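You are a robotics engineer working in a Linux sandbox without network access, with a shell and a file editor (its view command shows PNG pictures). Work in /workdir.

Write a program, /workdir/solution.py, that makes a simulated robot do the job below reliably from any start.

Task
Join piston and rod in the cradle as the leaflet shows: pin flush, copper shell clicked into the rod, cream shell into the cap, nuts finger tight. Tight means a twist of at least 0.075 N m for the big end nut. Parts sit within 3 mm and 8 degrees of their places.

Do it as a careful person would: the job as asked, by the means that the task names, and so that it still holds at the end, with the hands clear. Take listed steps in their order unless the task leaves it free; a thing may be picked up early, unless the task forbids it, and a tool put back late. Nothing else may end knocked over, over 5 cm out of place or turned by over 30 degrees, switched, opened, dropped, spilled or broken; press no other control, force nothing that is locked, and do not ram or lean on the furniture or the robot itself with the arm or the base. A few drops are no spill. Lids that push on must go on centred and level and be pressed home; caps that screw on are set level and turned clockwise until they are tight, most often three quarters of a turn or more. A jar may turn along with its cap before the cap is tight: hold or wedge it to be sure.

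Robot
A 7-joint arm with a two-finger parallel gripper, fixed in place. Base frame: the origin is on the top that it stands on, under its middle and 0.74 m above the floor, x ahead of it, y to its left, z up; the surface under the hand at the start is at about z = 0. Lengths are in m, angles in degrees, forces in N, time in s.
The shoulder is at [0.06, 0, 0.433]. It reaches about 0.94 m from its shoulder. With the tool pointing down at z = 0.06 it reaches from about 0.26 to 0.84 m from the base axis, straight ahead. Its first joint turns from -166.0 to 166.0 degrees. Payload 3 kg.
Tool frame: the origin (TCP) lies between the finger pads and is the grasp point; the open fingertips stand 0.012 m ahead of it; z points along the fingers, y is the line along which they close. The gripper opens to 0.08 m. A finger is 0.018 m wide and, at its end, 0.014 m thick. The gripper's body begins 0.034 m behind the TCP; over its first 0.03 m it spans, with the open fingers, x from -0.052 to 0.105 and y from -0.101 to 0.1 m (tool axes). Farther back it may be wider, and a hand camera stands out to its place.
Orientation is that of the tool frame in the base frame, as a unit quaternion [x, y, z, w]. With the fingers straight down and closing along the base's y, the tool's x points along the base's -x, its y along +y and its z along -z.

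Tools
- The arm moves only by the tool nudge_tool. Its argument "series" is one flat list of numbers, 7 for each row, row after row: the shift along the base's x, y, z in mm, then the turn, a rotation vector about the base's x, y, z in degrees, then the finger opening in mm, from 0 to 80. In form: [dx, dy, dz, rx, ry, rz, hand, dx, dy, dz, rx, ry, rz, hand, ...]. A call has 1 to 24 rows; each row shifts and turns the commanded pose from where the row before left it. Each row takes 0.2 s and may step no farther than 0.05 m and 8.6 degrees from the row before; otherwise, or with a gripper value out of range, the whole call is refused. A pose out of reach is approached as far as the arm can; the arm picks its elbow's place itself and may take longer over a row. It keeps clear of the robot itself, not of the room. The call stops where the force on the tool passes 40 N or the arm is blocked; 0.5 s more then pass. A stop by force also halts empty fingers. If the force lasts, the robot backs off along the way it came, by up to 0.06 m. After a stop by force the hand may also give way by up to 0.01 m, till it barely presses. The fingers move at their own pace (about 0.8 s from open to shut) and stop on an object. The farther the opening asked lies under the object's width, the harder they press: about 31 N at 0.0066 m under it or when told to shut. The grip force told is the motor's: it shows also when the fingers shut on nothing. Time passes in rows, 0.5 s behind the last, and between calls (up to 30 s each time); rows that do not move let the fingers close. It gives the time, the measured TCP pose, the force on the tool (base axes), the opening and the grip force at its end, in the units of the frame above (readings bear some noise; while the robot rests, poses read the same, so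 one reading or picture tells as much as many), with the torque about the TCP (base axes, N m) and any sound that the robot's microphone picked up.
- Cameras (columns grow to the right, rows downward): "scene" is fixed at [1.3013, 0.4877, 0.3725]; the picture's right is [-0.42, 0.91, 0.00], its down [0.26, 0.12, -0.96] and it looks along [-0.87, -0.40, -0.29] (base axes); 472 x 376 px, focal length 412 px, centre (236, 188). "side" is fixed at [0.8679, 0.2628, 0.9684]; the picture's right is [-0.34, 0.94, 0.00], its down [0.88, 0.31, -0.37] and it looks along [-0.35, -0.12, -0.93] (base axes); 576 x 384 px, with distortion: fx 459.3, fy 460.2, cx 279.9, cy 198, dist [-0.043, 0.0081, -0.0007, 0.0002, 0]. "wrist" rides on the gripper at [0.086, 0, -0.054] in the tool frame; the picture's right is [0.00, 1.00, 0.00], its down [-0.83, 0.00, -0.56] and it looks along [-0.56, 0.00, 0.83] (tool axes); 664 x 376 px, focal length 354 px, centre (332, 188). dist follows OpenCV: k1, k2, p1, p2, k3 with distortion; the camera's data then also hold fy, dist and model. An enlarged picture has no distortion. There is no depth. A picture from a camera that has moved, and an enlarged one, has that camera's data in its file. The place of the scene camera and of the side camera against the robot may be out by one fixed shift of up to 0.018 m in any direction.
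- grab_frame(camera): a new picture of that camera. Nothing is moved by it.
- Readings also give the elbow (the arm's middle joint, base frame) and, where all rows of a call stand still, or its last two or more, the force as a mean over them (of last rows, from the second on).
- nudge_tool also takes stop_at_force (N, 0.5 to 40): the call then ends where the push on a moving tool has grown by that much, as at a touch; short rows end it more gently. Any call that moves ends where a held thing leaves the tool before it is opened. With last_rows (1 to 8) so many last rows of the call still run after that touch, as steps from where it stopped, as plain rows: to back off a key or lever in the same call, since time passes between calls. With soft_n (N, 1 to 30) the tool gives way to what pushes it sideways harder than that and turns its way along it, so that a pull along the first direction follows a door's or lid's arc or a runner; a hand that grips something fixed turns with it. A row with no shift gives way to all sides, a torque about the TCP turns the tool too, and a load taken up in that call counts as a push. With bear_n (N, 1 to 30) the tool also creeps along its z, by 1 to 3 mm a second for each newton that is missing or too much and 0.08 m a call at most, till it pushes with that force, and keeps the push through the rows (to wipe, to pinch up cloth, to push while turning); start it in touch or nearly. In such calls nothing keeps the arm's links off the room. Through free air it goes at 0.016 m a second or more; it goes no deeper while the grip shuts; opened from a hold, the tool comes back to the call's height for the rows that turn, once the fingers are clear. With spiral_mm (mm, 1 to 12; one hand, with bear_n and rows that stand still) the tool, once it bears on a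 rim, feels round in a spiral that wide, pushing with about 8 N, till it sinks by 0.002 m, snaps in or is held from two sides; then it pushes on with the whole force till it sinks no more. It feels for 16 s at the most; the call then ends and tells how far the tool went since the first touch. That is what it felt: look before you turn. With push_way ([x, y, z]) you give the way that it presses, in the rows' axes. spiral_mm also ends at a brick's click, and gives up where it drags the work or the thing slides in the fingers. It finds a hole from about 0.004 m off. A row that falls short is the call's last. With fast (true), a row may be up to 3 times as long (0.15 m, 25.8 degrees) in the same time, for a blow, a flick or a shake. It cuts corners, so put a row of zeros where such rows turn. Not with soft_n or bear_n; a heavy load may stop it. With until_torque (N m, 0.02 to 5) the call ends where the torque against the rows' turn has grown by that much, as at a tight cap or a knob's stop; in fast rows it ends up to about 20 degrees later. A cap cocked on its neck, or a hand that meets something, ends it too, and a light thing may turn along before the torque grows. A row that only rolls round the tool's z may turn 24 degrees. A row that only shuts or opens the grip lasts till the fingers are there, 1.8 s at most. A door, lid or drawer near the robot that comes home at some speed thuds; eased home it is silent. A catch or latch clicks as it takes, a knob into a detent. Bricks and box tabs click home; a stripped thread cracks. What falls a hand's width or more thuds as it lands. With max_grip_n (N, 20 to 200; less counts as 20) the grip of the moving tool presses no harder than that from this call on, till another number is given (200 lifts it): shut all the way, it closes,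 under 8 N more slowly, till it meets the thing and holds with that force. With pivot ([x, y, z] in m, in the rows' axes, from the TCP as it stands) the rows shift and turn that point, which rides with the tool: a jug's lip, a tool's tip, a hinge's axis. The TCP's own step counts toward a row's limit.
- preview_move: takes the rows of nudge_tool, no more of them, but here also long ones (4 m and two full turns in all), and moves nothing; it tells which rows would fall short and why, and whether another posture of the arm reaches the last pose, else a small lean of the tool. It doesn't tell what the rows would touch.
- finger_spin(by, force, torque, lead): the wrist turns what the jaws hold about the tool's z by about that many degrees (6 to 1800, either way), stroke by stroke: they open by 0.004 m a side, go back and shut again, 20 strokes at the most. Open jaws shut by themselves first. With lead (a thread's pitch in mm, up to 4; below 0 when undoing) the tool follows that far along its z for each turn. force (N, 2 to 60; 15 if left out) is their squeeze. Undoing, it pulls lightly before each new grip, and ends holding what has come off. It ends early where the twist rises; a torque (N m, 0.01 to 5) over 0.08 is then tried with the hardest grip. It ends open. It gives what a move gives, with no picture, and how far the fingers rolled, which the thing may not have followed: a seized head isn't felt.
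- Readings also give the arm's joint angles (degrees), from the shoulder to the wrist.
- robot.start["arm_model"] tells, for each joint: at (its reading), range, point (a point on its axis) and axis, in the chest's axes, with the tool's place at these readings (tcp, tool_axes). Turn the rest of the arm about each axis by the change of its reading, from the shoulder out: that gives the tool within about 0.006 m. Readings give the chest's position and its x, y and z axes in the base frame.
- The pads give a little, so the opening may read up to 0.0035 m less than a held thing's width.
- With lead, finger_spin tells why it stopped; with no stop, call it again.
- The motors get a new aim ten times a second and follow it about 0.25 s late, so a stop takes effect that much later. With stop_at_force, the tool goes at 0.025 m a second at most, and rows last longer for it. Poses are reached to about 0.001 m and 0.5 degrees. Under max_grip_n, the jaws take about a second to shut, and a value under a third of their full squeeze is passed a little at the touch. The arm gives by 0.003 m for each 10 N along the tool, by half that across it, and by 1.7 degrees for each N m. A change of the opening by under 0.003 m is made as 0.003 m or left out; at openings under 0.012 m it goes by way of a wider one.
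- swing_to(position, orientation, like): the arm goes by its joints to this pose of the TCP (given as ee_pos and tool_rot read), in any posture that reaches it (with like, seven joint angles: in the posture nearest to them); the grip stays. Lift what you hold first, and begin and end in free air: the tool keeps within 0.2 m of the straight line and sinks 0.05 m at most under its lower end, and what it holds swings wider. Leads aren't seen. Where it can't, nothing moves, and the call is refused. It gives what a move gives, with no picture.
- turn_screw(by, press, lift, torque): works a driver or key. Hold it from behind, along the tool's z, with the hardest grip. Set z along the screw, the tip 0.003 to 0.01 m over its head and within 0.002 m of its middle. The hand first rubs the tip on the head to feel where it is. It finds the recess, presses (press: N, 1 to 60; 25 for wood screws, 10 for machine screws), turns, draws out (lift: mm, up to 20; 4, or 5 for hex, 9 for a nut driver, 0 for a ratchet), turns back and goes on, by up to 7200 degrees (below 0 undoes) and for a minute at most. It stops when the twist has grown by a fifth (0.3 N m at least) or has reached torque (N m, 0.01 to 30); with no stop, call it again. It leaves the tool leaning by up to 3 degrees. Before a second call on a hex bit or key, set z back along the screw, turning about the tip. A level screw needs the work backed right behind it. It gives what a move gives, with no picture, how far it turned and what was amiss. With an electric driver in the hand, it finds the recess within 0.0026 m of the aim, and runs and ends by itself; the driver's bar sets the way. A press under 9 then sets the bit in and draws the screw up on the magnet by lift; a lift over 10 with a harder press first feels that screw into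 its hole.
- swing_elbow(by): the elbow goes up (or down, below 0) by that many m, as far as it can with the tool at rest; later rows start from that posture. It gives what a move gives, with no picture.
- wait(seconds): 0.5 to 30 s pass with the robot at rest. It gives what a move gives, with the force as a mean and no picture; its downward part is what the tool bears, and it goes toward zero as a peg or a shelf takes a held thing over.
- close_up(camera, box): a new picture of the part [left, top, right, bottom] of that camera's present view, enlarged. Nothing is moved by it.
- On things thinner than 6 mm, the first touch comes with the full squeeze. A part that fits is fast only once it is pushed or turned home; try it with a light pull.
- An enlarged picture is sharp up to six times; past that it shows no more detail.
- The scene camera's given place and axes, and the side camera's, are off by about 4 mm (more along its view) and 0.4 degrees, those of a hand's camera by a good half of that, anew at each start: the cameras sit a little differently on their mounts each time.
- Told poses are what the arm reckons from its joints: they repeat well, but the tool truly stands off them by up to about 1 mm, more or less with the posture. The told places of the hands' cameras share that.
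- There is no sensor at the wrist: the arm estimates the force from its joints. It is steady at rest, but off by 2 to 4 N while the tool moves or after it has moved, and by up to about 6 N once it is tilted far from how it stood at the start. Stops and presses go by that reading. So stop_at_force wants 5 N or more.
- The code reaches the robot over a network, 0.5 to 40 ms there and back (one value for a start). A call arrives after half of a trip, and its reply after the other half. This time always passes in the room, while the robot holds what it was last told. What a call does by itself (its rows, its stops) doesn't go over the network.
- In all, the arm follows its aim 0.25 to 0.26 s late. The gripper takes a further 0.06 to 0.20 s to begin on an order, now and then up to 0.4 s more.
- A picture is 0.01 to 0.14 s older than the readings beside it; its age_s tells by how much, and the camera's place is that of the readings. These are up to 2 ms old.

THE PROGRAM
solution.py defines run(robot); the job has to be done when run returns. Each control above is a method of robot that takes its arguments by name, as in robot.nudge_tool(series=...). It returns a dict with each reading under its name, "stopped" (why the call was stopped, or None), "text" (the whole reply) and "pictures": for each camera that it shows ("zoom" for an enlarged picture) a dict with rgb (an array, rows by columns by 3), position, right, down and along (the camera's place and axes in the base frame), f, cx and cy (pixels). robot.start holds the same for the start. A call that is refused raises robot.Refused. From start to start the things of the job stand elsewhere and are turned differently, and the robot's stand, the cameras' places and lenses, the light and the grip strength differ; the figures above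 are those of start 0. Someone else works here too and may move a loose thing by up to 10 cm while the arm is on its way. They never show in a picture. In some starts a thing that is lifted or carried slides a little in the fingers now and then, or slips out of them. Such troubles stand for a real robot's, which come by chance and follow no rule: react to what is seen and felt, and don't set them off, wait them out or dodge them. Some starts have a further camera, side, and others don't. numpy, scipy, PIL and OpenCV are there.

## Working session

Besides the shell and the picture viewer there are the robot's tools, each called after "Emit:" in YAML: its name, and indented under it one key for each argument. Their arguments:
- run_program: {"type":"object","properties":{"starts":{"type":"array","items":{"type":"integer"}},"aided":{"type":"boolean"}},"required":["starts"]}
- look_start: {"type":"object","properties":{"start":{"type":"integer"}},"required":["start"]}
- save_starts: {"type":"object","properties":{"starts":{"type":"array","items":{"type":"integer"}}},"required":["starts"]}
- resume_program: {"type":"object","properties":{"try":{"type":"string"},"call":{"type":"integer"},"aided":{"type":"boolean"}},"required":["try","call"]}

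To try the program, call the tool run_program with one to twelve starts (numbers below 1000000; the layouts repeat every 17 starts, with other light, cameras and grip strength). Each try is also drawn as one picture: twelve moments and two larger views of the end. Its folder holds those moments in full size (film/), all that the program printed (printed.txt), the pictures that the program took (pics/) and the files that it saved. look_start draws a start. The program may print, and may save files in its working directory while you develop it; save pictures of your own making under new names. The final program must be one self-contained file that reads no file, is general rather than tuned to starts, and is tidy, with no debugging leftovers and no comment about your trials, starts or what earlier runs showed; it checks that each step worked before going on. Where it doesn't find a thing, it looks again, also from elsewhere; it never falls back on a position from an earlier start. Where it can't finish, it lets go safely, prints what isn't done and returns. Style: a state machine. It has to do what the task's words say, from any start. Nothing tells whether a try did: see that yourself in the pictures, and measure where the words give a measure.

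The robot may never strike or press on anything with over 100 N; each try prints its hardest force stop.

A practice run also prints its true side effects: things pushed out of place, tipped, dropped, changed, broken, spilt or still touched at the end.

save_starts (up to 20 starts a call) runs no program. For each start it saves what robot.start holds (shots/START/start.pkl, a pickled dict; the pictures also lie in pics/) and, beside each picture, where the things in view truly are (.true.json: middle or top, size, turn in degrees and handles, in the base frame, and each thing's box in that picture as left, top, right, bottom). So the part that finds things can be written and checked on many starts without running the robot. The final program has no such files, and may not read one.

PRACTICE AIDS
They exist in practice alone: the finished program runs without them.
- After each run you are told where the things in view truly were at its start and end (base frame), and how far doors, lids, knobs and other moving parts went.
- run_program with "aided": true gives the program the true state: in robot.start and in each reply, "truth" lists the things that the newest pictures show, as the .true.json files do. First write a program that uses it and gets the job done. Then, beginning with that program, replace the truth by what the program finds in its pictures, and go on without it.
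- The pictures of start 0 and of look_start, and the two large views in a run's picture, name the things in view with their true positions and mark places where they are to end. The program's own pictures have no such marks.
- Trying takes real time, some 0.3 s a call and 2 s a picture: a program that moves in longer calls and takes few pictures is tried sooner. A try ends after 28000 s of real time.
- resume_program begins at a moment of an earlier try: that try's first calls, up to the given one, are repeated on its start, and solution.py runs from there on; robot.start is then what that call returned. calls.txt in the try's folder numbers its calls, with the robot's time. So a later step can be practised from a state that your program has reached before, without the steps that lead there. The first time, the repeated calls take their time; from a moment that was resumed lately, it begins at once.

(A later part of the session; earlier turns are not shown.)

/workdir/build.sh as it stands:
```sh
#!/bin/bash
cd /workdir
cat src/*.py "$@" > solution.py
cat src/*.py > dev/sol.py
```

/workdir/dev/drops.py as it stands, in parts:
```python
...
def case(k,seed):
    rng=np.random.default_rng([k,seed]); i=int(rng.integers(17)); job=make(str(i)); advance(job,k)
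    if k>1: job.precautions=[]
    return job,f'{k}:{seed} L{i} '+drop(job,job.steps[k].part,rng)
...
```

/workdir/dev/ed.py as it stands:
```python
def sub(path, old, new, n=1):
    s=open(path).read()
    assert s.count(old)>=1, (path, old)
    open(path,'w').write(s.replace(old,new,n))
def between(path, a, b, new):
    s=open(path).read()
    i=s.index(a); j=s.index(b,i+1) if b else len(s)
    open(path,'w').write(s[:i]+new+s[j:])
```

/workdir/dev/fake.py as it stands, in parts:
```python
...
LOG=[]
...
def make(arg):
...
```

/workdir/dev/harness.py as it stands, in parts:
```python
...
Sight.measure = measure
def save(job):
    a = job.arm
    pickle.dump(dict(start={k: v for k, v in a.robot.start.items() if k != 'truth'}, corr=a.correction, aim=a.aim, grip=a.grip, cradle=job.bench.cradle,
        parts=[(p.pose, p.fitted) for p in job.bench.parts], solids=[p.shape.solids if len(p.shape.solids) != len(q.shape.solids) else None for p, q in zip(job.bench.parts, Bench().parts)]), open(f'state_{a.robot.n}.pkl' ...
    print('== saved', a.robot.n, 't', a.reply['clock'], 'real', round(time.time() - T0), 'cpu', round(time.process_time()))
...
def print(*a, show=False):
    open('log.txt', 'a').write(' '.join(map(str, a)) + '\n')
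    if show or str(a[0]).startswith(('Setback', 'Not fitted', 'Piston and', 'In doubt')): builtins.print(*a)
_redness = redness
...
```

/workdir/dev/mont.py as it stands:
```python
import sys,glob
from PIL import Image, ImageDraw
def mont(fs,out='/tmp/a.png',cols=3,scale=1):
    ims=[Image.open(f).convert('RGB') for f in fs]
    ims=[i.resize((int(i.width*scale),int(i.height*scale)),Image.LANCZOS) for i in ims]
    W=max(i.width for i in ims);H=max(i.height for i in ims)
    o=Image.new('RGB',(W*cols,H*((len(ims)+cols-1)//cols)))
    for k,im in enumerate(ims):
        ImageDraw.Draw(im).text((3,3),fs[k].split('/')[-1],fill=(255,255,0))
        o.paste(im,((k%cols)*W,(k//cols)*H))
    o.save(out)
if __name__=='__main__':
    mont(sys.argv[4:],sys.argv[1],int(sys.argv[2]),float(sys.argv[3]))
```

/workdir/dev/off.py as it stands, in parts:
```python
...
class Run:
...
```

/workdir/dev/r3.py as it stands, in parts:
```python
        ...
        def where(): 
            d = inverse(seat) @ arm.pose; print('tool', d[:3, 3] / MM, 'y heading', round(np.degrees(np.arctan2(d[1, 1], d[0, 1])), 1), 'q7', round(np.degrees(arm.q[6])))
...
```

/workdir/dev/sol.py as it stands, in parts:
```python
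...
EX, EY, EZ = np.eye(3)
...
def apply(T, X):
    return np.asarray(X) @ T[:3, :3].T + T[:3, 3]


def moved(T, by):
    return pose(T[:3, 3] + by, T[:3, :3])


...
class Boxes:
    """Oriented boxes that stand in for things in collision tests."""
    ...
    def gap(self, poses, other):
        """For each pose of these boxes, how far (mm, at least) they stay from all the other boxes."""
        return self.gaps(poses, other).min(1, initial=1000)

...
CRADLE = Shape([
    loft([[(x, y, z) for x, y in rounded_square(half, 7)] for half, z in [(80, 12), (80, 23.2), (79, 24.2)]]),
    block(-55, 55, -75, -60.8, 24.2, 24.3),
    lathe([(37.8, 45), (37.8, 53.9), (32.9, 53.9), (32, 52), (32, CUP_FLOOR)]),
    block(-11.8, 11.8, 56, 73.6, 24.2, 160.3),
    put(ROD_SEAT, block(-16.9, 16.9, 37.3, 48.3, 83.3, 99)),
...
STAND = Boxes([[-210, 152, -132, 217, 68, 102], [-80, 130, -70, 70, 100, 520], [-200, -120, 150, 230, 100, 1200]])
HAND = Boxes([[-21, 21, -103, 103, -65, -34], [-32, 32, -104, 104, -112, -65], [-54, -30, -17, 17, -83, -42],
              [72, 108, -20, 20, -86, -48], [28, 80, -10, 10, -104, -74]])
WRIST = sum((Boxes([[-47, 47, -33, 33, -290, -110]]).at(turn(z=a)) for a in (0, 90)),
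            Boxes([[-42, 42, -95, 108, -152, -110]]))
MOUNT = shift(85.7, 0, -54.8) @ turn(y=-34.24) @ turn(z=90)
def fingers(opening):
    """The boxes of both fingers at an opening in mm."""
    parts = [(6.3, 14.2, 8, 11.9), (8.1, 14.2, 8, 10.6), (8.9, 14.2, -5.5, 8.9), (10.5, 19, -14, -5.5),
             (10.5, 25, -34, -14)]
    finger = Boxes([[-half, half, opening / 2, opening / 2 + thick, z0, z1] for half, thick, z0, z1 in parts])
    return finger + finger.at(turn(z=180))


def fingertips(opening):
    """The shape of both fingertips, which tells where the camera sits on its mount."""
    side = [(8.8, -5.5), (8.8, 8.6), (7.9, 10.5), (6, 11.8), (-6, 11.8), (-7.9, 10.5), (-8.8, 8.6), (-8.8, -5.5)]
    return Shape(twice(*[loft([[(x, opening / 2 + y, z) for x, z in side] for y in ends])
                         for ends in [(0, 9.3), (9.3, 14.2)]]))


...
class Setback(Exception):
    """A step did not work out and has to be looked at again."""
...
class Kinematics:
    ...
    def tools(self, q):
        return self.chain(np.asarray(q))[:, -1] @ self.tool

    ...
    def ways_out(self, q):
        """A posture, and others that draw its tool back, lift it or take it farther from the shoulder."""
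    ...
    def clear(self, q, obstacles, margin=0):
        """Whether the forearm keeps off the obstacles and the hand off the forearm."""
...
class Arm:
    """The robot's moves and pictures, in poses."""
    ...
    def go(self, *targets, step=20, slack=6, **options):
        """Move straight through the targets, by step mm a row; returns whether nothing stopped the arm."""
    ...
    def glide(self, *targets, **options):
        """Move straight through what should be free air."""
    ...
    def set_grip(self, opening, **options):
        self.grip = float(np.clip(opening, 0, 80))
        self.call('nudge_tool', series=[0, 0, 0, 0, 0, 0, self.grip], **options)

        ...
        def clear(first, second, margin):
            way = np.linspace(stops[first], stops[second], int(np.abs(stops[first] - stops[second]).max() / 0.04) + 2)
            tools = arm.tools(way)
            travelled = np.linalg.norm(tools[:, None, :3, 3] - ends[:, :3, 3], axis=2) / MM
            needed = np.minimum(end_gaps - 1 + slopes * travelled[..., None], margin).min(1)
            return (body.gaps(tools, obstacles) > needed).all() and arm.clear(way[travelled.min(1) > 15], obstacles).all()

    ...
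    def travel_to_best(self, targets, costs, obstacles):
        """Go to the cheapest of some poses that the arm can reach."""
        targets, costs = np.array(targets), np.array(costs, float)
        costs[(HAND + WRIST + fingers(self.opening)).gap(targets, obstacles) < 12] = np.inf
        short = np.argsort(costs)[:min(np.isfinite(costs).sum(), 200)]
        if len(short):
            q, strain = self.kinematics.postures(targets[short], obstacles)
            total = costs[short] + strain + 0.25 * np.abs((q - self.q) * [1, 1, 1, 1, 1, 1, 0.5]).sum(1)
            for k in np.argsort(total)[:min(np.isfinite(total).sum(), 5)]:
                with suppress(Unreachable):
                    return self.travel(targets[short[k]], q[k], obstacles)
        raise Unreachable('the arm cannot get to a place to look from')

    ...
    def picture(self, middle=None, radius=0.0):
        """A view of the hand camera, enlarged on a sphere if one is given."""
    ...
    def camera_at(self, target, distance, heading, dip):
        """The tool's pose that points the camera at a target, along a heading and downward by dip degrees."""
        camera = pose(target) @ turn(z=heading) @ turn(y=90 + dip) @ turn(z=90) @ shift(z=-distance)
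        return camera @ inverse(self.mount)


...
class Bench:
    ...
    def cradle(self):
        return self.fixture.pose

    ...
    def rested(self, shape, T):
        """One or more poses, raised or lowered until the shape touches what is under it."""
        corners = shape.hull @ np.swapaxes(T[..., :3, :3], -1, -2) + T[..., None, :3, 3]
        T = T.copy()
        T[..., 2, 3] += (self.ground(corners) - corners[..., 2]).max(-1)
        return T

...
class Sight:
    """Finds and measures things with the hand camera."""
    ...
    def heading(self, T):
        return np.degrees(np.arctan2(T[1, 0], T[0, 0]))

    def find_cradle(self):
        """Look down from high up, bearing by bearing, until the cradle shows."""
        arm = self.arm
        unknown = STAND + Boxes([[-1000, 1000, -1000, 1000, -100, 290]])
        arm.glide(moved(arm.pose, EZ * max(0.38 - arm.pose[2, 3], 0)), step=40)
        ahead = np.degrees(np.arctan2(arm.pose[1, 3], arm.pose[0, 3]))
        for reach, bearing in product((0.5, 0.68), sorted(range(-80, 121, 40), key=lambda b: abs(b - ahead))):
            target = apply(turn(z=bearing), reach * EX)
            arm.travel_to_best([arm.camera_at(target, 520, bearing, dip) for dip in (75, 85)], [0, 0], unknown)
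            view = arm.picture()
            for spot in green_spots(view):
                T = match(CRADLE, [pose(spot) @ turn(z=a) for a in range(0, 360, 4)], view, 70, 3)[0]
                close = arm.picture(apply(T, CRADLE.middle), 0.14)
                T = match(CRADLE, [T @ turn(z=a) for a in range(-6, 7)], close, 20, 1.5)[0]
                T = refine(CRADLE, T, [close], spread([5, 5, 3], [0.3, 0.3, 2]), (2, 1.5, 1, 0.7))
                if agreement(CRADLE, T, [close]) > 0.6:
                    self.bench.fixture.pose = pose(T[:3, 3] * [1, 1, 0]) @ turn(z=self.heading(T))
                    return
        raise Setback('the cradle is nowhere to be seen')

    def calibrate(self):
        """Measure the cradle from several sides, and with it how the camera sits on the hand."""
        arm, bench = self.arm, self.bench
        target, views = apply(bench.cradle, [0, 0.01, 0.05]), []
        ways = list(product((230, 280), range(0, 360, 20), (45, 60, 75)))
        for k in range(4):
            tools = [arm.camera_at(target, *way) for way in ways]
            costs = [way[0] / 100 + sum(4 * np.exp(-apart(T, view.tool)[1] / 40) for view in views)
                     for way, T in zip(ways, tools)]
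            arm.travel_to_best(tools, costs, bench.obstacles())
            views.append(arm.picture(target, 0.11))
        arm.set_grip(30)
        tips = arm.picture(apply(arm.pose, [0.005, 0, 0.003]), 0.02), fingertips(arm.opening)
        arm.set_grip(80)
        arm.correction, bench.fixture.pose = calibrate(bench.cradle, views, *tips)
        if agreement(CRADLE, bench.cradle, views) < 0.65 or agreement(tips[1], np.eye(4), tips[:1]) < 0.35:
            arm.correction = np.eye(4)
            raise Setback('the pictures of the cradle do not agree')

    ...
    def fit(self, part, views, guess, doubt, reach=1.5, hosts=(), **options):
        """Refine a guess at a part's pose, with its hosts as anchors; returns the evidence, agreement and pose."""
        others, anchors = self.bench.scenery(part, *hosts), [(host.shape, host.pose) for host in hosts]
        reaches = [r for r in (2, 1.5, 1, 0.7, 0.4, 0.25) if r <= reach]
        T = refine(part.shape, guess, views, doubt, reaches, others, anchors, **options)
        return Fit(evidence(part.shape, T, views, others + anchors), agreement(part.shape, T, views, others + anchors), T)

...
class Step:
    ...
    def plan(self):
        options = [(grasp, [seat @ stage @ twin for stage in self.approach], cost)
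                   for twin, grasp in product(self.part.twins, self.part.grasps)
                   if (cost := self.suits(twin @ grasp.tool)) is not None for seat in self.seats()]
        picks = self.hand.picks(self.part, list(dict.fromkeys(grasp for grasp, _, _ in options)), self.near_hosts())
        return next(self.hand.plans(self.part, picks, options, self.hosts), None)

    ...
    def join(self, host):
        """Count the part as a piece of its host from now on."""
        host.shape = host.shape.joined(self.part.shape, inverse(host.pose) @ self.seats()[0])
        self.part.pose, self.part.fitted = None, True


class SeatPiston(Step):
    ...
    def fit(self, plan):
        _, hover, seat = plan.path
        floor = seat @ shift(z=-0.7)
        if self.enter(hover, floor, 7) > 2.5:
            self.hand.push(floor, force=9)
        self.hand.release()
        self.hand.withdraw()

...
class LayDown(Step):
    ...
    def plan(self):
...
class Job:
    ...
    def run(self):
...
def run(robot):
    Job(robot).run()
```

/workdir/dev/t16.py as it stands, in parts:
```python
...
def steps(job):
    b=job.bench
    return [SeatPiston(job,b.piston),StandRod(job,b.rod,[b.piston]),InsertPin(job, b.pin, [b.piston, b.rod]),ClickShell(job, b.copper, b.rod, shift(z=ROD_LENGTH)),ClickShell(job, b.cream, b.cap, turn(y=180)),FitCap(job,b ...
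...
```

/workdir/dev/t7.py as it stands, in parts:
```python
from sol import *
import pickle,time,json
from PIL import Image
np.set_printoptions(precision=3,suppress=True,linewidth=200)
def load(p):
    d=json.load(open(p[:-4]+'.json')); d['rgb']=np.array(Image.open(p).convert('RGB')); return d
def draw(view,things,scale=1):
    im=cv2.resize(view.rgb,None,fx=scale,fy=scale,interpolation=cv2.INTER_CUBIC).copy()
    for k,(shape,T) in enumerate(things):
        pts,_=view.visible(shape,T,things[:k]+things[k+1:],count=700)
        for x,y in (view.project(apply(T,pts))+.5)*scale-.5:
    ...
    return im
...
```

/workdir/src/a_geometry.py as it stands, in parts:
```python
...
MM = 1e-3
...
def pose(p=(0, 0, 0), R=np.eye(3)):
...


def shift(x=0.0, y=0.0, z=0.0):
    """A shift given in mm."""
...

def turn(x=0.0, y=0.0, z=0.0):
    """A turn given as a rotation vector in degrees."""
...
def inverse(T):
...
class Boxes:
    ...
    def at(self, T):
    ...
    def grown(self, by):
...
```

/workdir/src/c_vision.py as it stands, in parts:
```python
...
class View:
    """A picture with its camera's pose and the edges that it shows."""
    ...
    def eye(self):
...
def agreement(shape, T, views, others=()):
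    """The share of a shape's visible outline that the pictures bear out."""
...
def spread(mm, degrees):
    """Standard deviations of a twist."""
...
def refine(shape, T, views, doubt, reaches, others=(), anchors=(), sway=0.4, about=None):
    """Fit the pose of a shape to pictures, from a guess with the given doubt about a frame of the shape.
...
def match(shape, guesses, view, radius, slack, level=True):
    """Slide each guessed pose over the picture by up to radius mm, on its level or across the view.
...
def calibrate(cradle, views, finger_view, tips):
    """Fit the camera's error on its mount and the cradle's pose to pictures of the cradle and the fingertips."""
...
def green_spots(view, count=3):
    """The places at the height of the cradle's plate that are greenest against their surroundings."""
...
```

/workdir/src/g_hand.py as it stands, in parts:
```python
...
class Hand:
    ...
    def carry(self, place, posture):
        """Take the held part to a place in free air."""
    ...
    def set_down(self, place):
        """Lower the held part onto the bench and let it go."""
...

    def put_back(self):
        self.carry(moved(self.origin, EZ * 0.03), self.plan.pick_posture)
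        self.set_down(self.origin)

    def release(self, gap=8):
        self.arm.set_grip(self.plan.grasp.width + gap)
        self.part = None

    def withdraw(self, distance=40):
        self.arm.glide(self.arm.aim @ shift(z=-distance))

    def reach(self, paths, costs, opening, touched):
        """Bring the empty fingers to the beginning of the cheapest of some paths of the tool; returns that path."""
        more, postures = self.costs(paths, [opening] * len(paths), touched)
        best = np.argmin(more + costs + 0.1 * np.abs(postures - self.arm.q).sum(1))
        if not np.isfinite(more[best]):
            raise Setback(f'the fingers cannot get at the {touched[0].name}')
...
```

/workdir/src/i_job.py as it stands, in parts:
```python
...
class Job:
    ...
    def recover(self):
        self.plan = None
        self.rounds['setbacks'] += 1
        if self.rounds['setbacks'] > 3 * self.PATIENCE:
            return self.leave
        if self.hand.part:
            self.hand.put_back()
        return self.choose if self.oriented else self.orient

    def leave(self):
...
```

```bash
cd /workdir && cat > dev/t23.py <<'EOF'
from off import *
import os
for d in sorted(glob.glob('/workdir/runs/02[5-7]_*')):
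    name=os.path.basename(d)
    ns=sorted(int(f.split('_')[-1][:-4]) for f in glob.glob(d+'/state_*.pkl'))
    R=Run(name,ns[0]); pics=[n for n in R.calls if n<=ns[0]]
    sets=[pics[-5:]]+([pics[2:7]] if len(pics)>9 else [])
    for s in sets:
        vs=[View(load(R.files[n])) for n in s]
        for v in vs: v.hand=fingers(80).grown(.4).at(inverse(MOUNT))
        tips=fingertips(30)
        c,T=calibrate(R.bench.cradle,vs[:4],vs[4],tips)
        print(name,s,[round(agreement(CRADLE,T,[v]),2) for v in vs[:4]],'tips',round(agreement(tips,np.eye(4),vs[4:]),2),c[:3,3]/MM,Rotation.from_matrix(c[:3,:3]).as_rotvec(degrees=True))
EOF
cd dev; OMP_NUM_THREADS=1 python3 t23.py | sed 's/np.float64//g'
```

```text
025_start0 [6, 11, 16, 20, 22] [(0.92), (0.9), (0.95), (0.92)] tips 0.68 [-2.42  1.38 -2.68] [-0.07  0.02 -0.05]
025_start11 [7, 11, 16, 20, 22] [(0.91), (0.91), (0.96), (0.92)] tips 0.68 [ 0.63 -1.04 -3.97] [-0.02  0.14 -0.2 ]
025_start2 [7, 12, 14, 18, 20] [(0.93), (0.87), (0.9), (0.95)] tips 0.71 [ 0.3   0.28 -1.13] [0.07 0.02 0.17]
025_start7 [7, 11, 16, 20, 22] [(0.92), (0.93), (0.94), (0.93)] tips 0.71 [ 0.61 -1.23 -1.64] [ 0.23 -0.11 -0.01]
026_start11 [7, 11, 15, 19, 21] [(0.91), (0.92), (0.95), (0.91)] tips 0.68 [ 0.67 -1.03 -3.98] [-0.02  0.12 -0.18]
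026_start2 [6, 10, 12, 15, 17] [(0.92), (0.88), (0.92), (0.96)] tips 0.69 [ 0.33  0.27 -1.11] [0.07 0.   0.17]
026_start7 [6, 10, 14, 17, 19] [(0.93), (0.91), (0.95), (0.92)] tips 0.72 [ 0.54 -1.31 -1.62] [ 0.19 -0.07 -0.01]
026_start8 [26, 30, 34, 37, 39] [(0.94), (0.88), (0.94), (0.91)] tips 0.69 [0.8  1.1  4.28] [ 0.04  0.15 -0.08]
026_start8 [7, 10, 14, 16, 18] [(0.9), (0.91), (0.94), (0.9)] tips 0.7 [0.82 0.43 2.82] [-0.12  0.14 -0.06]
027_start102 [6, 10, 14, 18, 20] [(0.9), (0.88), (0.94), (0.92)] tips 0.63 [ 2.27  1.49 -2.23] [ 0.08 -0.17 -0.14]
027_start103 [9, 12, 16, 19, 21] [(0.91), (0.87), (0.91), (0.91)] tips 0.64 [-1.47  1.96  0.72] [-0.09  0.16  0.02]
027_start105 [6, 10, 14, 17, 19] [(0.92), (0.94), (0.97), (0.93)] tips 0.7 [-1.26  0.93  0.09] [-0.15 -0.02  0.06]
027_start106 [6, 10, 14, 17, 19] [(0.93), (0.94), (0.93), (0.92)] tips 0.76 [4.11 0.13 5.01] [ 0.15 -0.25 -0.13]
027_start107 [6, 10, 14, 18, 20] [(0.95), (0.86), (0.94), (0.95)] tips 0.69 [1.08 1.33 2.42] [ 0.12 -0.15 -0.06]
027_start108 [6, 10, 14, 17, 19] [(0.91), (0.95), (0.95), (0.91)] tips 0.69 [-1.68 -0.51 -2.62] [0.21 0.03 0.17]
027_start111 [6, 10, 12, 16, 18] [(0.9), (0.89), (0.92), (0.96)] tips 0.76 [ 1.59 -1.05  3.22] [0.17 0.03 0.05]
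027_start112 [7, 10, 14, 18, 20] [(0.91), (0.88), (0.92), (0.93)] tips 0.7 [-3.03 -2.19 -0.8 ] [-0.06  0.05  0.18]
027_start114 [6, 10, 14, 17, 19] [(0.92), (0.91), (0.95), (0.9)] tips 0.73 [-0.9   1.13  4.58] [ 0.11 -0.03 -0.09]
027_start115 [7, 10, 14, 17, 19] [(0.93), (0.94), (0.96), (0.93)] tips 0.72 [0.2  1.55 1.55] [ 0.07  0.01 -0.11]
027_start116 [7, 11, 15, 18, 20] [(0.93), (0.85), (0.95), (0.9)] tips 0.65 [-2.36 -0.06 -2.01] [-0.28 -0.01 -0.06]
027_start117 [6, 9, 13, 17, 19] [(0.93), (0.88), (0.92), (0.95)] tips 0.68 [-0.91 -0.84  0.89] [-0.16 -0.11  0.04]
```

```bash
cd /workdir && cat > dev/t24.py <<'EOF'
from off import *
import os
for d in sorted(glob.glob('/workdir/runs/02[6-7]_*')):
    name=os.path.basename(d)
    ns=sorted(int(f.split('_')[-1][:-4]) for f in glob.glob(d+'/state_*.pkl'))
    R=Run(name,ns[0]); pics=[n for n in R.calls if n<=ns[0]]
    k=0 if len(pics)>9 else -7
    view,close=[View(load(R.files[n])) for n in (pics[k],pics[k+1])]
    for spot in green_spots(view)[:1]:
        T = match(CRADLE, [pose(spot) @ turn(z=a) for a in range(0, 360, 4)], view, 70, 3)[0]
        T = match(CRADLE, [T @ turn(z=a) for a in range(-6, 7)], close, 20, 1.5)[0]
        T = refine(CRADLE, T, [close], spread([5, 5, 3], [0.3, 0.3, 2]), (2, 1.5, 1, 0.7))
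        e=inverse(R.bench.cradle)@T
        print(name,pics[k],round(agreement(CRADLE,T,[close]),2),e[:3,3]/MM,Rotation.from_matrix(e[:3,:3]).as_rotvec(degrees=True), 'others', [round(float(agreement(CRADLE,refine(CRADLE,R.bench.cradle@turn(z=a),[close],spread([5, 5, 3], [0.3, 0.3, 2]), (2, 1.5, 1, 0.7)),[close])),2) for a in (0,90,180,270)])
EOF
cd dev; OMP_NUM_THREADS=1 python3 t24.py
```

```text
026_start11 3 0.75 [-1.85  0.08 -0.8 ] [-0.03  0.01 -0.2 ] others [0.76, 0.61, 0.45, 0.68]
026_start2 3 0.93 [ 0.72 -0.09 -0.34] [-0.11 -0.05  0.08] others [0.93, 0.71, 0.69, 0.67]
026_start7 3 0.94 [ 2.96  0.28 -0.8 ] [-0.07 -0.14 -0.09] others [0.94, 0.72, 0.72, 0.42]
026_start8 4 0.61 [-0.73 -5.11  2.08] [  0.06  -0.13 -90.15] others [0.61, 0.54, 0.62, 0.53]
027_start102 3 0.9 [-0.37 -0.07 -2.15] [ 0.05 -0.11 -0.15] others [0.89, 0.64, 0.68, 0.6]
027_start103 5 0.0 [-244.66 -825.91   -0.04] [  0.    -0.   -98.98] others [0.93, 0.69, 0.67, 0.71]
027_start105 3 0.95 [ 0.52  3.73 -1.03] [ 0.15  0.03 -0.05] others [0.55, 0.61, 0.45, 0.61]
027_start106 3 0.83 [ 2.54 -2.98  0.47] [-0.19 -0.16 -0.14] others [0.65, 0.51, 0.71, 0.52]
027_start107 3 0.95 [-0.97  0.08  1.9 ] [ 0.11 -0.   -0.04] others [0.95, 0.7, 0.67, 0.68]
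027_start108 3 0.95 [ 3.11  1.28 -1.39] [-0.17 -0.11  0.13] others [0.95, 0.71, 0.74, 0.4]
027_start111 3 0.93 [ 1.9  -1.37  3.97] [-0.07 -0.1   0.05] others [0.61, 0.5, 0.46, 0.48]
027_start112 3 0.92 [ 0.05  0.61 -0.51] [ 0.05 -0.01  0.23] others [0.93, 0.74, 0.6, 0.69]
027_start114 3 0.94 [0.61 2.31 2.6 ] [ 0.13  0.02 -0.11] others [0.71, 0.67, 0.55, 0.64]
027_start115 4 0.93 [-0.48  0.73  0.24] [-0.14 -0.09 -0.12] others [0.93, 0.67, 0.7, 0.65]
027_start116 4 0.0 [-184.55 -734.32   -0.15] [ -0.01   0.02 -95.11] others [0.93, 0.65, 0.64, 0.69]
027_start117 3 0.92 [-1.48  1.61  1.28] [ 0.11  0.17 -0.01] others [0.92, 0.67, 0.72, 0.66]
```

```bash
cd /workdir && python3 dev/mont.py /tmp/m.png 3 0.6 runs/026_start8/pics/00[12]_*.png runs/026_start11/pics/002_*.png runs/027_start106/pics/002_*.png runs/027_start116/pics/00[12]_*.png; ls runs/026_start8/pics | head -6
```

```text
000_scene.json
000_scene.png
000_side.json
000_side.png
000_wrist.json
000_wrist.pngTraceback (most recent call last):
  File "/workdir/dev/mont.py", line 13, in <module>
    mont(sys.argv[4:],sys.argv[1],int(sys.argv[2]),float(sys.argv[3]))
    ~~~~^^^^^^^^^^^^^^^^^^^^^^^^^^^^^^^^^^^^^^^^^^^^^^^^^^^^^^^^^^^^^^
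  File "/workdir/dev/mont.py", line 4, in mont
    ims=[Image.open(f).convert('RGB') for f in fs]
         ~~~~~~~~~~^^^
    fp = builtins.open(filename, "rb")
FileNotFoundError: [Errno 2] No such file or directory: 'runs/026_start8/pics/00[12]_*.png'
```

View /tmp/m.png

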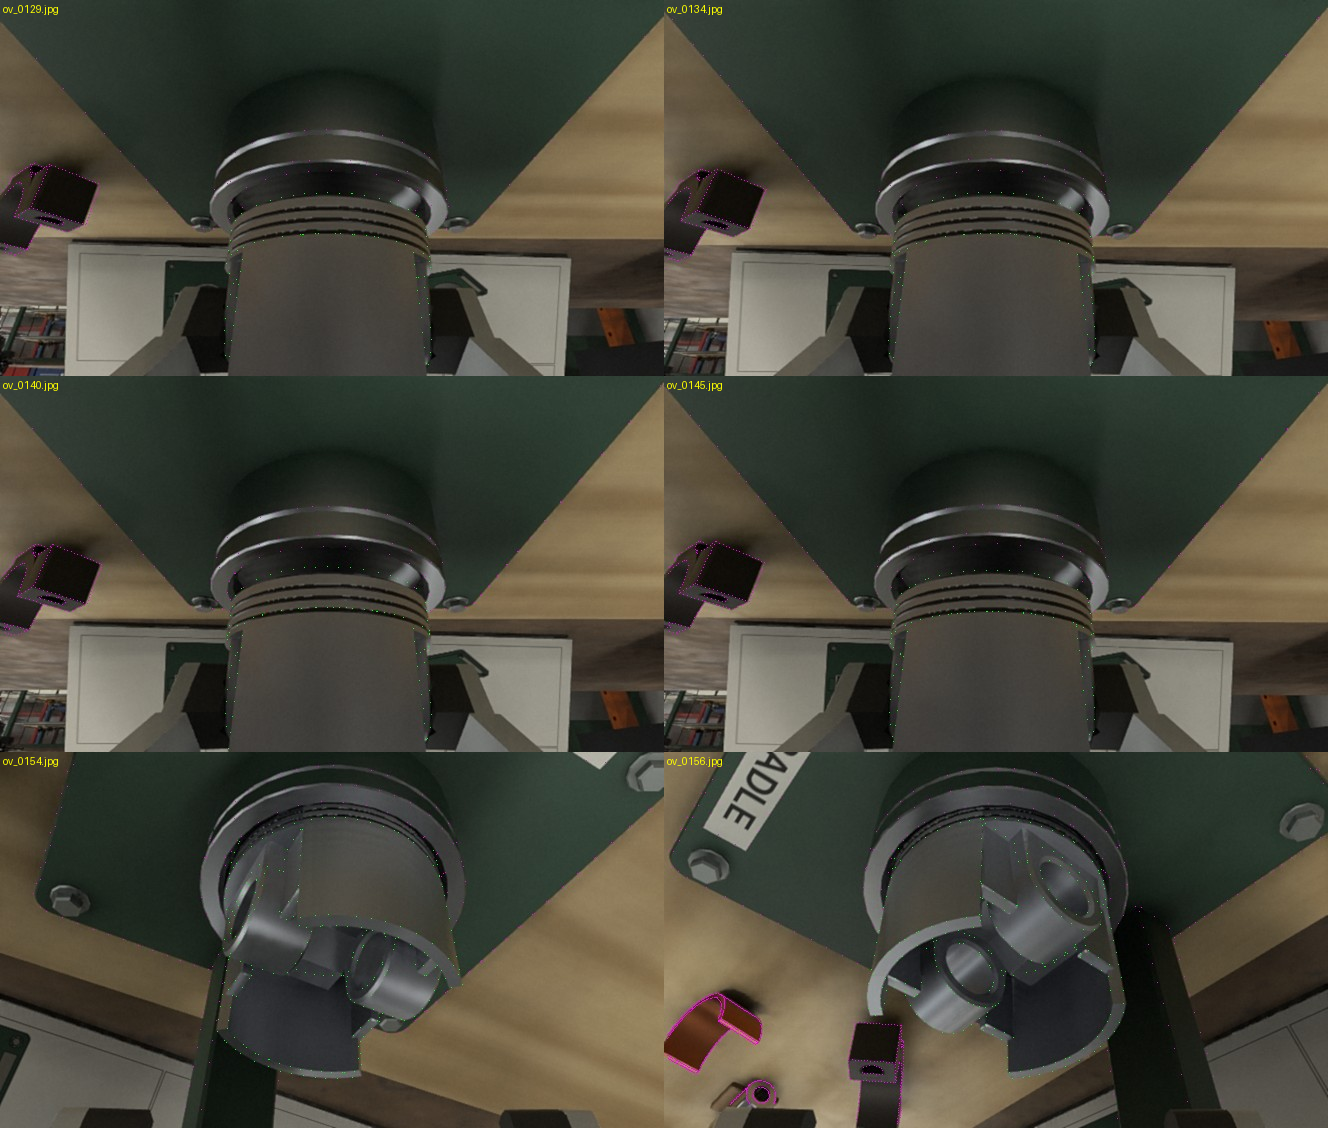

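```bash
cd /workdir && cat > dev/pic.py <<'EOF'
"""pic.py cols scale run:call ... -> /tmp/m.png"""
from off import *
import subprocess, os
os.system('rm -f /tmp/m.png')
fs=[Run(a.split(':')[0]).files[int(n)] for a in sys.argv[3:] for n in a.split(':')[1].split(',')]
subprocess.run(['python3','/workdir/dev/mont.py','/tmp/m.png',sys.argv[1],sys.argv[2],*fs])
EOF
python3 dev/pic.py 3 0.5 026_start8:4,5 026_start11:4
```

```text
(no output)
```

View /tmp/m.png

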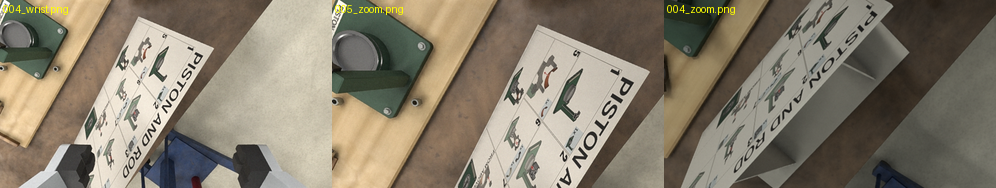

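```bash
cd /workdir && python3 - <<'EOF'
import sys; sys.path.insert(0,'dev')
from ed import *
between('src/f_sight.py', "    def find_cradle(self):", "    def calibrate(self):", '''    def look_down(self, target):
        """Point the camera at a place from so high up that nothing on the table is in the way."""
        bearing = np.degrees(np.arctan2(target[1], target[0]))
        unknown = STAND + Boxes([[-1000, 1000, -1000, 1000, -100, 290]])
        self.arm.travel_to_best([self.arm.camera_at(target, 520, bearing, dip) for dip in (65, 75, 85)], [1, 0, 0], unknown)

    def fit_cradle(self, T):
        """Fit the cradle to an enlarged picture, near a pose or one of its quarter turns."""
        view = self.arm.picture(apply(T, CRADLE.middle), 0.14)
        guesses = [match(CRADLE, [T @ turn(z=quarter + a) for a in range(-8, 9)], view, 25, 1.5)[0]
                   for quarter in range(0, 360, 90)]
        fits = [self.fit(self.bench.fixture, [view], T, spread([5, 5, 3], [0.3, 0.3, 2]), 2, sway=0) for T in guesses]
        return max(fits, key=lambda fit: fit.agreement)

    def find_cradle(self):
        """Look down from high up, bearing by bearing, until the cradle shows."""
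        arm = self.arm
        arm.glide(moved(arm.pose, EZ * max(0.38 - arm.pose[2, 3], 0)), step=40)
        ahead = np.degrees(np.arctan2(arm.pose[1, 3], arm.pose[0, 3]))
        for reach, bearing in product((0.5, 0.68), sorted(range(-80, 121, 40), key=lambda b: abs(b - ahead))):
            with suppress(Unreachable):
                self.look_down(apply(turn(z=bearing), reach * EX))
                view = arm.picture()
                rough = [self.fit_cradle(match(CRADLE, [pose(spot) @ turn(z=a) for a in range(0, 360, 4)], view, 70, 3)[0])
                         for spot in green_spots(view)]
                for T in (fit.pose for fit in rough if fit.agreement > 0.5):
                    self.look_down(T[:3, 3])
                    seen = self.fit_cradle(T)
                    if seen.agreement > 0.75:
                        self.bench.fixture.pose = pose(seen.pose[:3, 3] * [1, 1, 0]) @ turn(z=self.heading(seen.pose))
                        return
        raise Setback('the cradle is nowhere to be seen')

''')
sub('src/d_arm.py', """        targets, costs = np.array(targets), np.array(costs, float)
        costs[(HAND + WRIST + fingers(self.opening)).gap(targets, obstacles) < 12] = np.inf
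""", """        targets = np.array(targets)
        room = (HAND + WRIST + fingers(self.opening)).gap(targets, obstacles)
        costs = np.where(room > 12, costs + 3 * np.exp(-room / 15), np.inf)
""")
sub('dev/harness.py', "def save(job):", """_fit_cradle = Sight.fit_cradle
def fit_cradle(self, T):
    f = _fit_cradle(self, T); print('  cradle', self.arm.robot.n, round(f.agreement, 2), f.pose[:3, 3] / MM, round(self.heading(f.pose), 1)); return f
Sight.fit_cradle = fit_cradle
def save(job):""")
EOF
./build.sh; cat > dev/t25.py <<'EOF'
from fake import *
import sol
_t=Arm.travel_to_best
def t(s,*a):
    try: _t(s,*a)
    except Unreachable:
        pickle.dump((s.q,s.opening,[p.pose for p in job.bench.parts]),open('/tmp/stuck.pkl','wb')); print('stuck',np.degrees(s.q).round(),s.pose); raise
Arm.travel_to_best=t
job=make('6'); job.run(); print(' | '.join(LOG))
EOF
cd dev; OMP_NUM_THREADS=1 python3 t25.py; grep -B6 -A3 "cannot get to" ../runs/027_start108/log.txt | cut -c1-200
```

```text
Sea:pis c2.4 | Sta:rod c3.7 | Ins:pin c4.2 | Cli:cop c2.1 | Lay:cre c4.1 7s | Cli:cre c1.0 8s | Lay:cap c7.2 | Fit:cap c1.8 | Run:fir c2.0 | Run:sec c2.0
  track cream shell [284] 0.95/234 moved [-0.47 -0.17  0.1 ] [-0.11  0.12 -0.02] sway [ 0.05 -0.15 -0.01]
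  redness 0.12
  redness 0.16
  measure cream shell [290, 293] 0.95/541 [ 180.24 -129.14   22.52] up [-0. -0.  1.] moved [-0.44  0.78 -0.26]
== saved 293 t 443.9 real 534 cpu 93
  measure cap [297, 300] 0.80/260 [-149.     33.75   26.97] up [-0. -0. -1.] moved [ 0.27 -0.    0.05]
  measure failed the arm cannot get to a place to look from 300 [ 180.24 -129.14   22.52]
Setback: the arm cannot get to a place to look from.
== saved 300 t 457.7 real 565 cpu 111
  measure cap [303, 308] 0.77/250 [-148.6   33.7   27.1] up [-0. -0. -1.] moved [0.31 0.25 0.13]
  redness 0.11
```

```bash
cd /workdir/dev && cat > t25.py <<'EOF'
from drops import *
_r=Arm.route
def r(s,goal,obstacles,load):
    try: return _r(s,goal,obstacles,load)
    except Unreachable:
        arm=s.kinematics; body=HAND+WRIST+fingers(s.opening)+load
        def free(q):
            ex=arm.ways_out(q); g0=body.gap(arm.tools([q]),obstacles)[0]; n=[]
            for e in ex[1:]:
                w=np.linspace(q,e,15); n.append((body.gap(arm.tools(w),obstacles).min()>min(g0-1,4), arm.clear(w[2:],obstacles).all()))
            n=np.array(n); return np.degrees(q).round(), arm.tools([q])[0][:3,3], round(g0,1), len(n), n.sum(0), n.all(1).sum(), arm.clear(q[None],obstacles)
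        print('from',*free(s.q)); print('  to',*free(goal)); raise
Arm.route=r
for k,seed in [(0,7),(0,9)]:
    LOG.clear(); job,text=case(k,seed); job.steps=job.steps[:k+1]; job.review=job.leave=lambda:None; job.PATIENCE=4
    job.run(); print(text,' | '.join(LOG))
EOF
OMP_NUM_THREADS=1 python3 t25.py | cut -c1-200 | head -30
```

```text
from [ 66.  43.   1. 128. -50.  68.  -7.] [0.3  0.27 0.07] -15.8 56 [ 2 53] 2 [ True]
  to [ 43.  14.   2. 153. -21.  28. -15.] [0.32 0.25 0.14] 55.2 56 [56 56] 56 [ True]
from [ 66.  43.   1. 128. -50.  68.  -7.] [0.3  0.27 0.07] -15.8 56 [ 2 53] 2 [ True]
  to [ 44.  15.   1. 152.  -9.  30.  -7.] [0.32 0.25 0.14] 52.3 56 [56 56] 56 [ True]
from [ 66.  43.   1. 128. -50.  68.  -7.] [0.3  0.27 0.07] -15.8 56 [ 2 53] 2 [ True]
  to [ 41.  13.   4. 154. -34.  26. -23.] [0.31 0.25 0.14] 55.2 56 [56 55] 55 [ True]
from [ 66.  43.   1. 128. -50.  68.  -7.] [0.3  0.27 0.07] -15.8 56 [ 2 53] 2 [ True]
  to [ 43.  15.  -0. 151.   2.  30.   1.] [0.32 0.25 0.14] 52.2 56 [56 56] 56 [ True]
from [ 66.  43.   1. 128. -50.  68.  -7.] [0.3  0.27 0.07] -15.8 56 [ 2 53] 2 [ True]
  to [ 38.  13.   6. 156. -49.  23. -29.] [0.31 0.25 0.14] 55.2 50 [50 49] 49 [ True]
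from [ 66.  43.   1. 128. -50.  68.  -7.] [0.3  0.27 0.07] -15.8 56 [ 2 53] 2 [ True]
  to [ 43.  14.   2. 153. -21.  28. -15.] [0.32 0.25 0.14] 55.2 56 [56 56] 56 [ True]
from [ 66.  43.   1. 128. -50.  68.  -7.] [0.3  0.27 0.07] -15.8 56 [ 2 53] 2 [ True]
  to [ 44.  15.   1. 152.  -9.  30.  -7.] [0.32 0.25 0.14] 52.3 56 [56 56] 56 [ True]
from [ 66.  43.   1. 128. -50.  68.  -7.] [0.3  0.27 0.07] -15.8 56 [ 2 53] 2 [ True]
  to [ 41.  13.   4. 154. -34.  26. -23.] [0.31 0.25 0.14] 55.2 56 [56 55] 55 [ True]
from [ 66.  43.   1. 128. -50.  68.  -7.] [0.3  0.27 0.07] -15.8 56 [ 2 53] 2 [ True]
  to [ 43.  15.  -0. 151.   2.  30.   1.] [0.32 0.25 0.14] 52.2 56 [56 56] 56 [ True]
from [ 66.  43.   1. 128. -50.  68.  -7.] [0.3  0.27 0.07] -15.8 56 [ 2 53] 2 [ True]
  to [ 38.  13.   6. 156. -49.  23. -29.] [0.31 0.25 0.14] 55.2 50 [50 49] 49 [ True]
from [ 66.  43.   1. 128. -50.  68.  -7.] [0.3  0.27 0.07] -15.8 56 [ 2 53] 2 [ True]
  to [ 43.  14.   2. 153. -21.  28. -15.] [0.32 0.25 0.14] 55.2 56 [56 56] 56 [ True]
from [ 66.  43.   1. 128. -50.  68.  -7.] [0.3  0.27 0.07] -15.8 56 [ 2 53] 2 [ True]
  to [ 44.  15.   1. 152.  -9.  30.  -7.] [0.32 0.25 0.14] 52.3 56 [56 56] 56 [ True]
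from [ 66.  43.   1. 128. -50.  68.  -7.] [0.3  0.27 0.07] -15.8 56 [ 2 53] 2 [ True]
  to [ 41.  13.   4. 154. -34.  26. -23.] [0.31 0.25 0.14] 55.2 56 [56 55] 55 [ True]
from [ 66.  43.   1. 128. -50.  68.  -7.] [0.3  0.27 0.07] -15.8 56 [ 2 53] 2 [ True]
  to [ 43.  15.  -0. 151.   2.  30.   1.] [0.32 0.25 0.14] 52.2 56 [56 56] 56 [ True]
from [ 66.  43.   1. 128. -50.  68.  -7.] [0.3  0.27 0.07] -15.8 56 [ 2 53] 2 [ True]
  to [ 38.  13.   6. 156. -49.  23. -29.] [0.31 0.25 0.14] 55.2 50 [50 49] 49 [ True]
```

```bash
cd /workdir && python3 - <<'EOF'
import sys; sys.path.insert(0,'dev')
from ed import *
sub('src/g_hand.py', """    def put_back(self):
        self.carry(moved(self.origin, EZ * 0.03), self.plan.pick_posture)
        self.set_down(self.origin)
""", """    def put_back(self):
        \"\"\"Lay the held part down where it came from or, if there is no way there, right under the hand.\"\"\"
        place = self.origin
        try:
            self.carry(moved(place, EZ * 0.03), self.plan.pick_posture)
        except Unreachable:
            place = self.bench.rested(self.part.shape, self.part.pose)
        self.set_down(place)

    def back_off(self):
        \"\"\"Draw the empty hand back and up from among the things, feeling its way.\"\"\"
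        arm, back = self.arm, self.arm.pose @ shift(z=-25)
        if arm.pose[2, 3] < 0.3:
            arm.set_grip(arm.opening + 6)
            arm.go(back, moved(back, EZ * 0.06), step=5, stop_at_force=8)
""")
sub('src/i_job.py', """            self.hand.put_back()
        return self.choose if""", """            self.hand.put_back()
        self.hand.back_off()
        return self.choose if""")
EOF
./build.sh; cd dev; OMP_NUM_THREADS=1 python3 t25.py | grep -v "^from\|^  to" | cut -c1-300; cd ..; ./build.sh dev/harness.py
cat > dev/sum.py <<'EOF'
"""sum.py RUN: compact summary of the dev logs"""
import sys,glob,re
for d in sorted(glob.glob(f'/workdir/runs/{sys.argv[1]}_*'),key=lambda d:int(d.split('start')[-1])):
    s=int(d.split('start')[-1]); out=[]
    for l in open(d+'/log.txt'):
        if l.startswith('plan'):
            w=l.split(); out.append(w[1][:3]+':'+w[2][:3]+('~' if 'skew (0, 0, 0)' not in l else ''))
        elif l.startswith(('Setback','In doubt','Not fit')): out.append('['+l.strip().replace('Setback: the ','')[:60]+']')
        elif l.startswith('enter') and '(0, 0)' not in l: out.append('retry'+l.split('(')[1].strip())
        elif l.startswith('Piston and'): out.append('DONE')
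        elif 'measure failed' in l: out.append('?')
    print(s,f'L{s%17}',' '.join(out))
EOF
python3 dev/sum.py 027
```

```text
0:7 L13 drop piston [-178.  -31.] up[-0.  0. -1.] Lay:pis c6.2 9s | Lay:pis c7.9 | 
  !! Setback: the arm cannot get to a place to look from. | Sea:pis c2.4
0:9 L4 drop piston [-170.   -7.] up[-0.  0. -1.] Lay:pis c9.5 | 
  !! Setback: there is no clear way for the arm. | Lay:pis c10.2 | Sea:pis c3.9
102 L0 Sea:pis Sta:rod Ins:pin Lay:cop Cli:cop [copper shell has slipped out of the fingers.] Cli:cop Lay:cre [cream shell has slipped out of the fingers.] Lay:cre Cli:cre Lay:cap Fit:cap Lay:fir Run:fir Run:sec DONE
103 L1 
105 L3 ? Sea:pis [piston has slipped out of the fingers.] Sea:pis Sta:rod Ins:pin Lay:cop Cli:cop Lay:cap Cli:cre Lay:cap Fit:cap Lay:fir Run:fir Lay:sec Run:sec DONE
106 L4 
107 L5 
108 L6 Sea:pis Sta:rod Ins:pin Cli:cop Lay:cre ? [arm cannot get to a place to look from.] Cli:cre Lay:cap Fit:cap Run:fir Run:sec DONE
111 L9 ? Sea:pis Sta:rod Ins:pin Lay:cop Cli:cop [copper shell has slipped out of the fingers.] Cli:cop Lay:cre Cli:cre Lay:cap Fit:cap Run:fir Lay:sec Run:sec DONE
112 L10 ? Lay:pis Sea:pis Sta:rod Ins:pin Cli:cop Cli:cre Lay:cap Lay:cap Fit:cap ? [first nut is not where it seemed to be.] Run:fir Run:sec DONE
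114 L12 
115 L13 
116 L14 Sea:pis Sta:rod Ins:pin Lay:cop Cli:cop Lay:cap Cli:cre Lay:cap Fit:cap ? [first nut is not where it seemed to be.] Run:fir Lay:sec Run:sec DONE
117 L15 Sea:pis Lay:rod Sta:rod Ins:pin Cli:cop Lay:cap Cli:cre Lay:cap Fit:cap Run:fir Run:sec DONE
```

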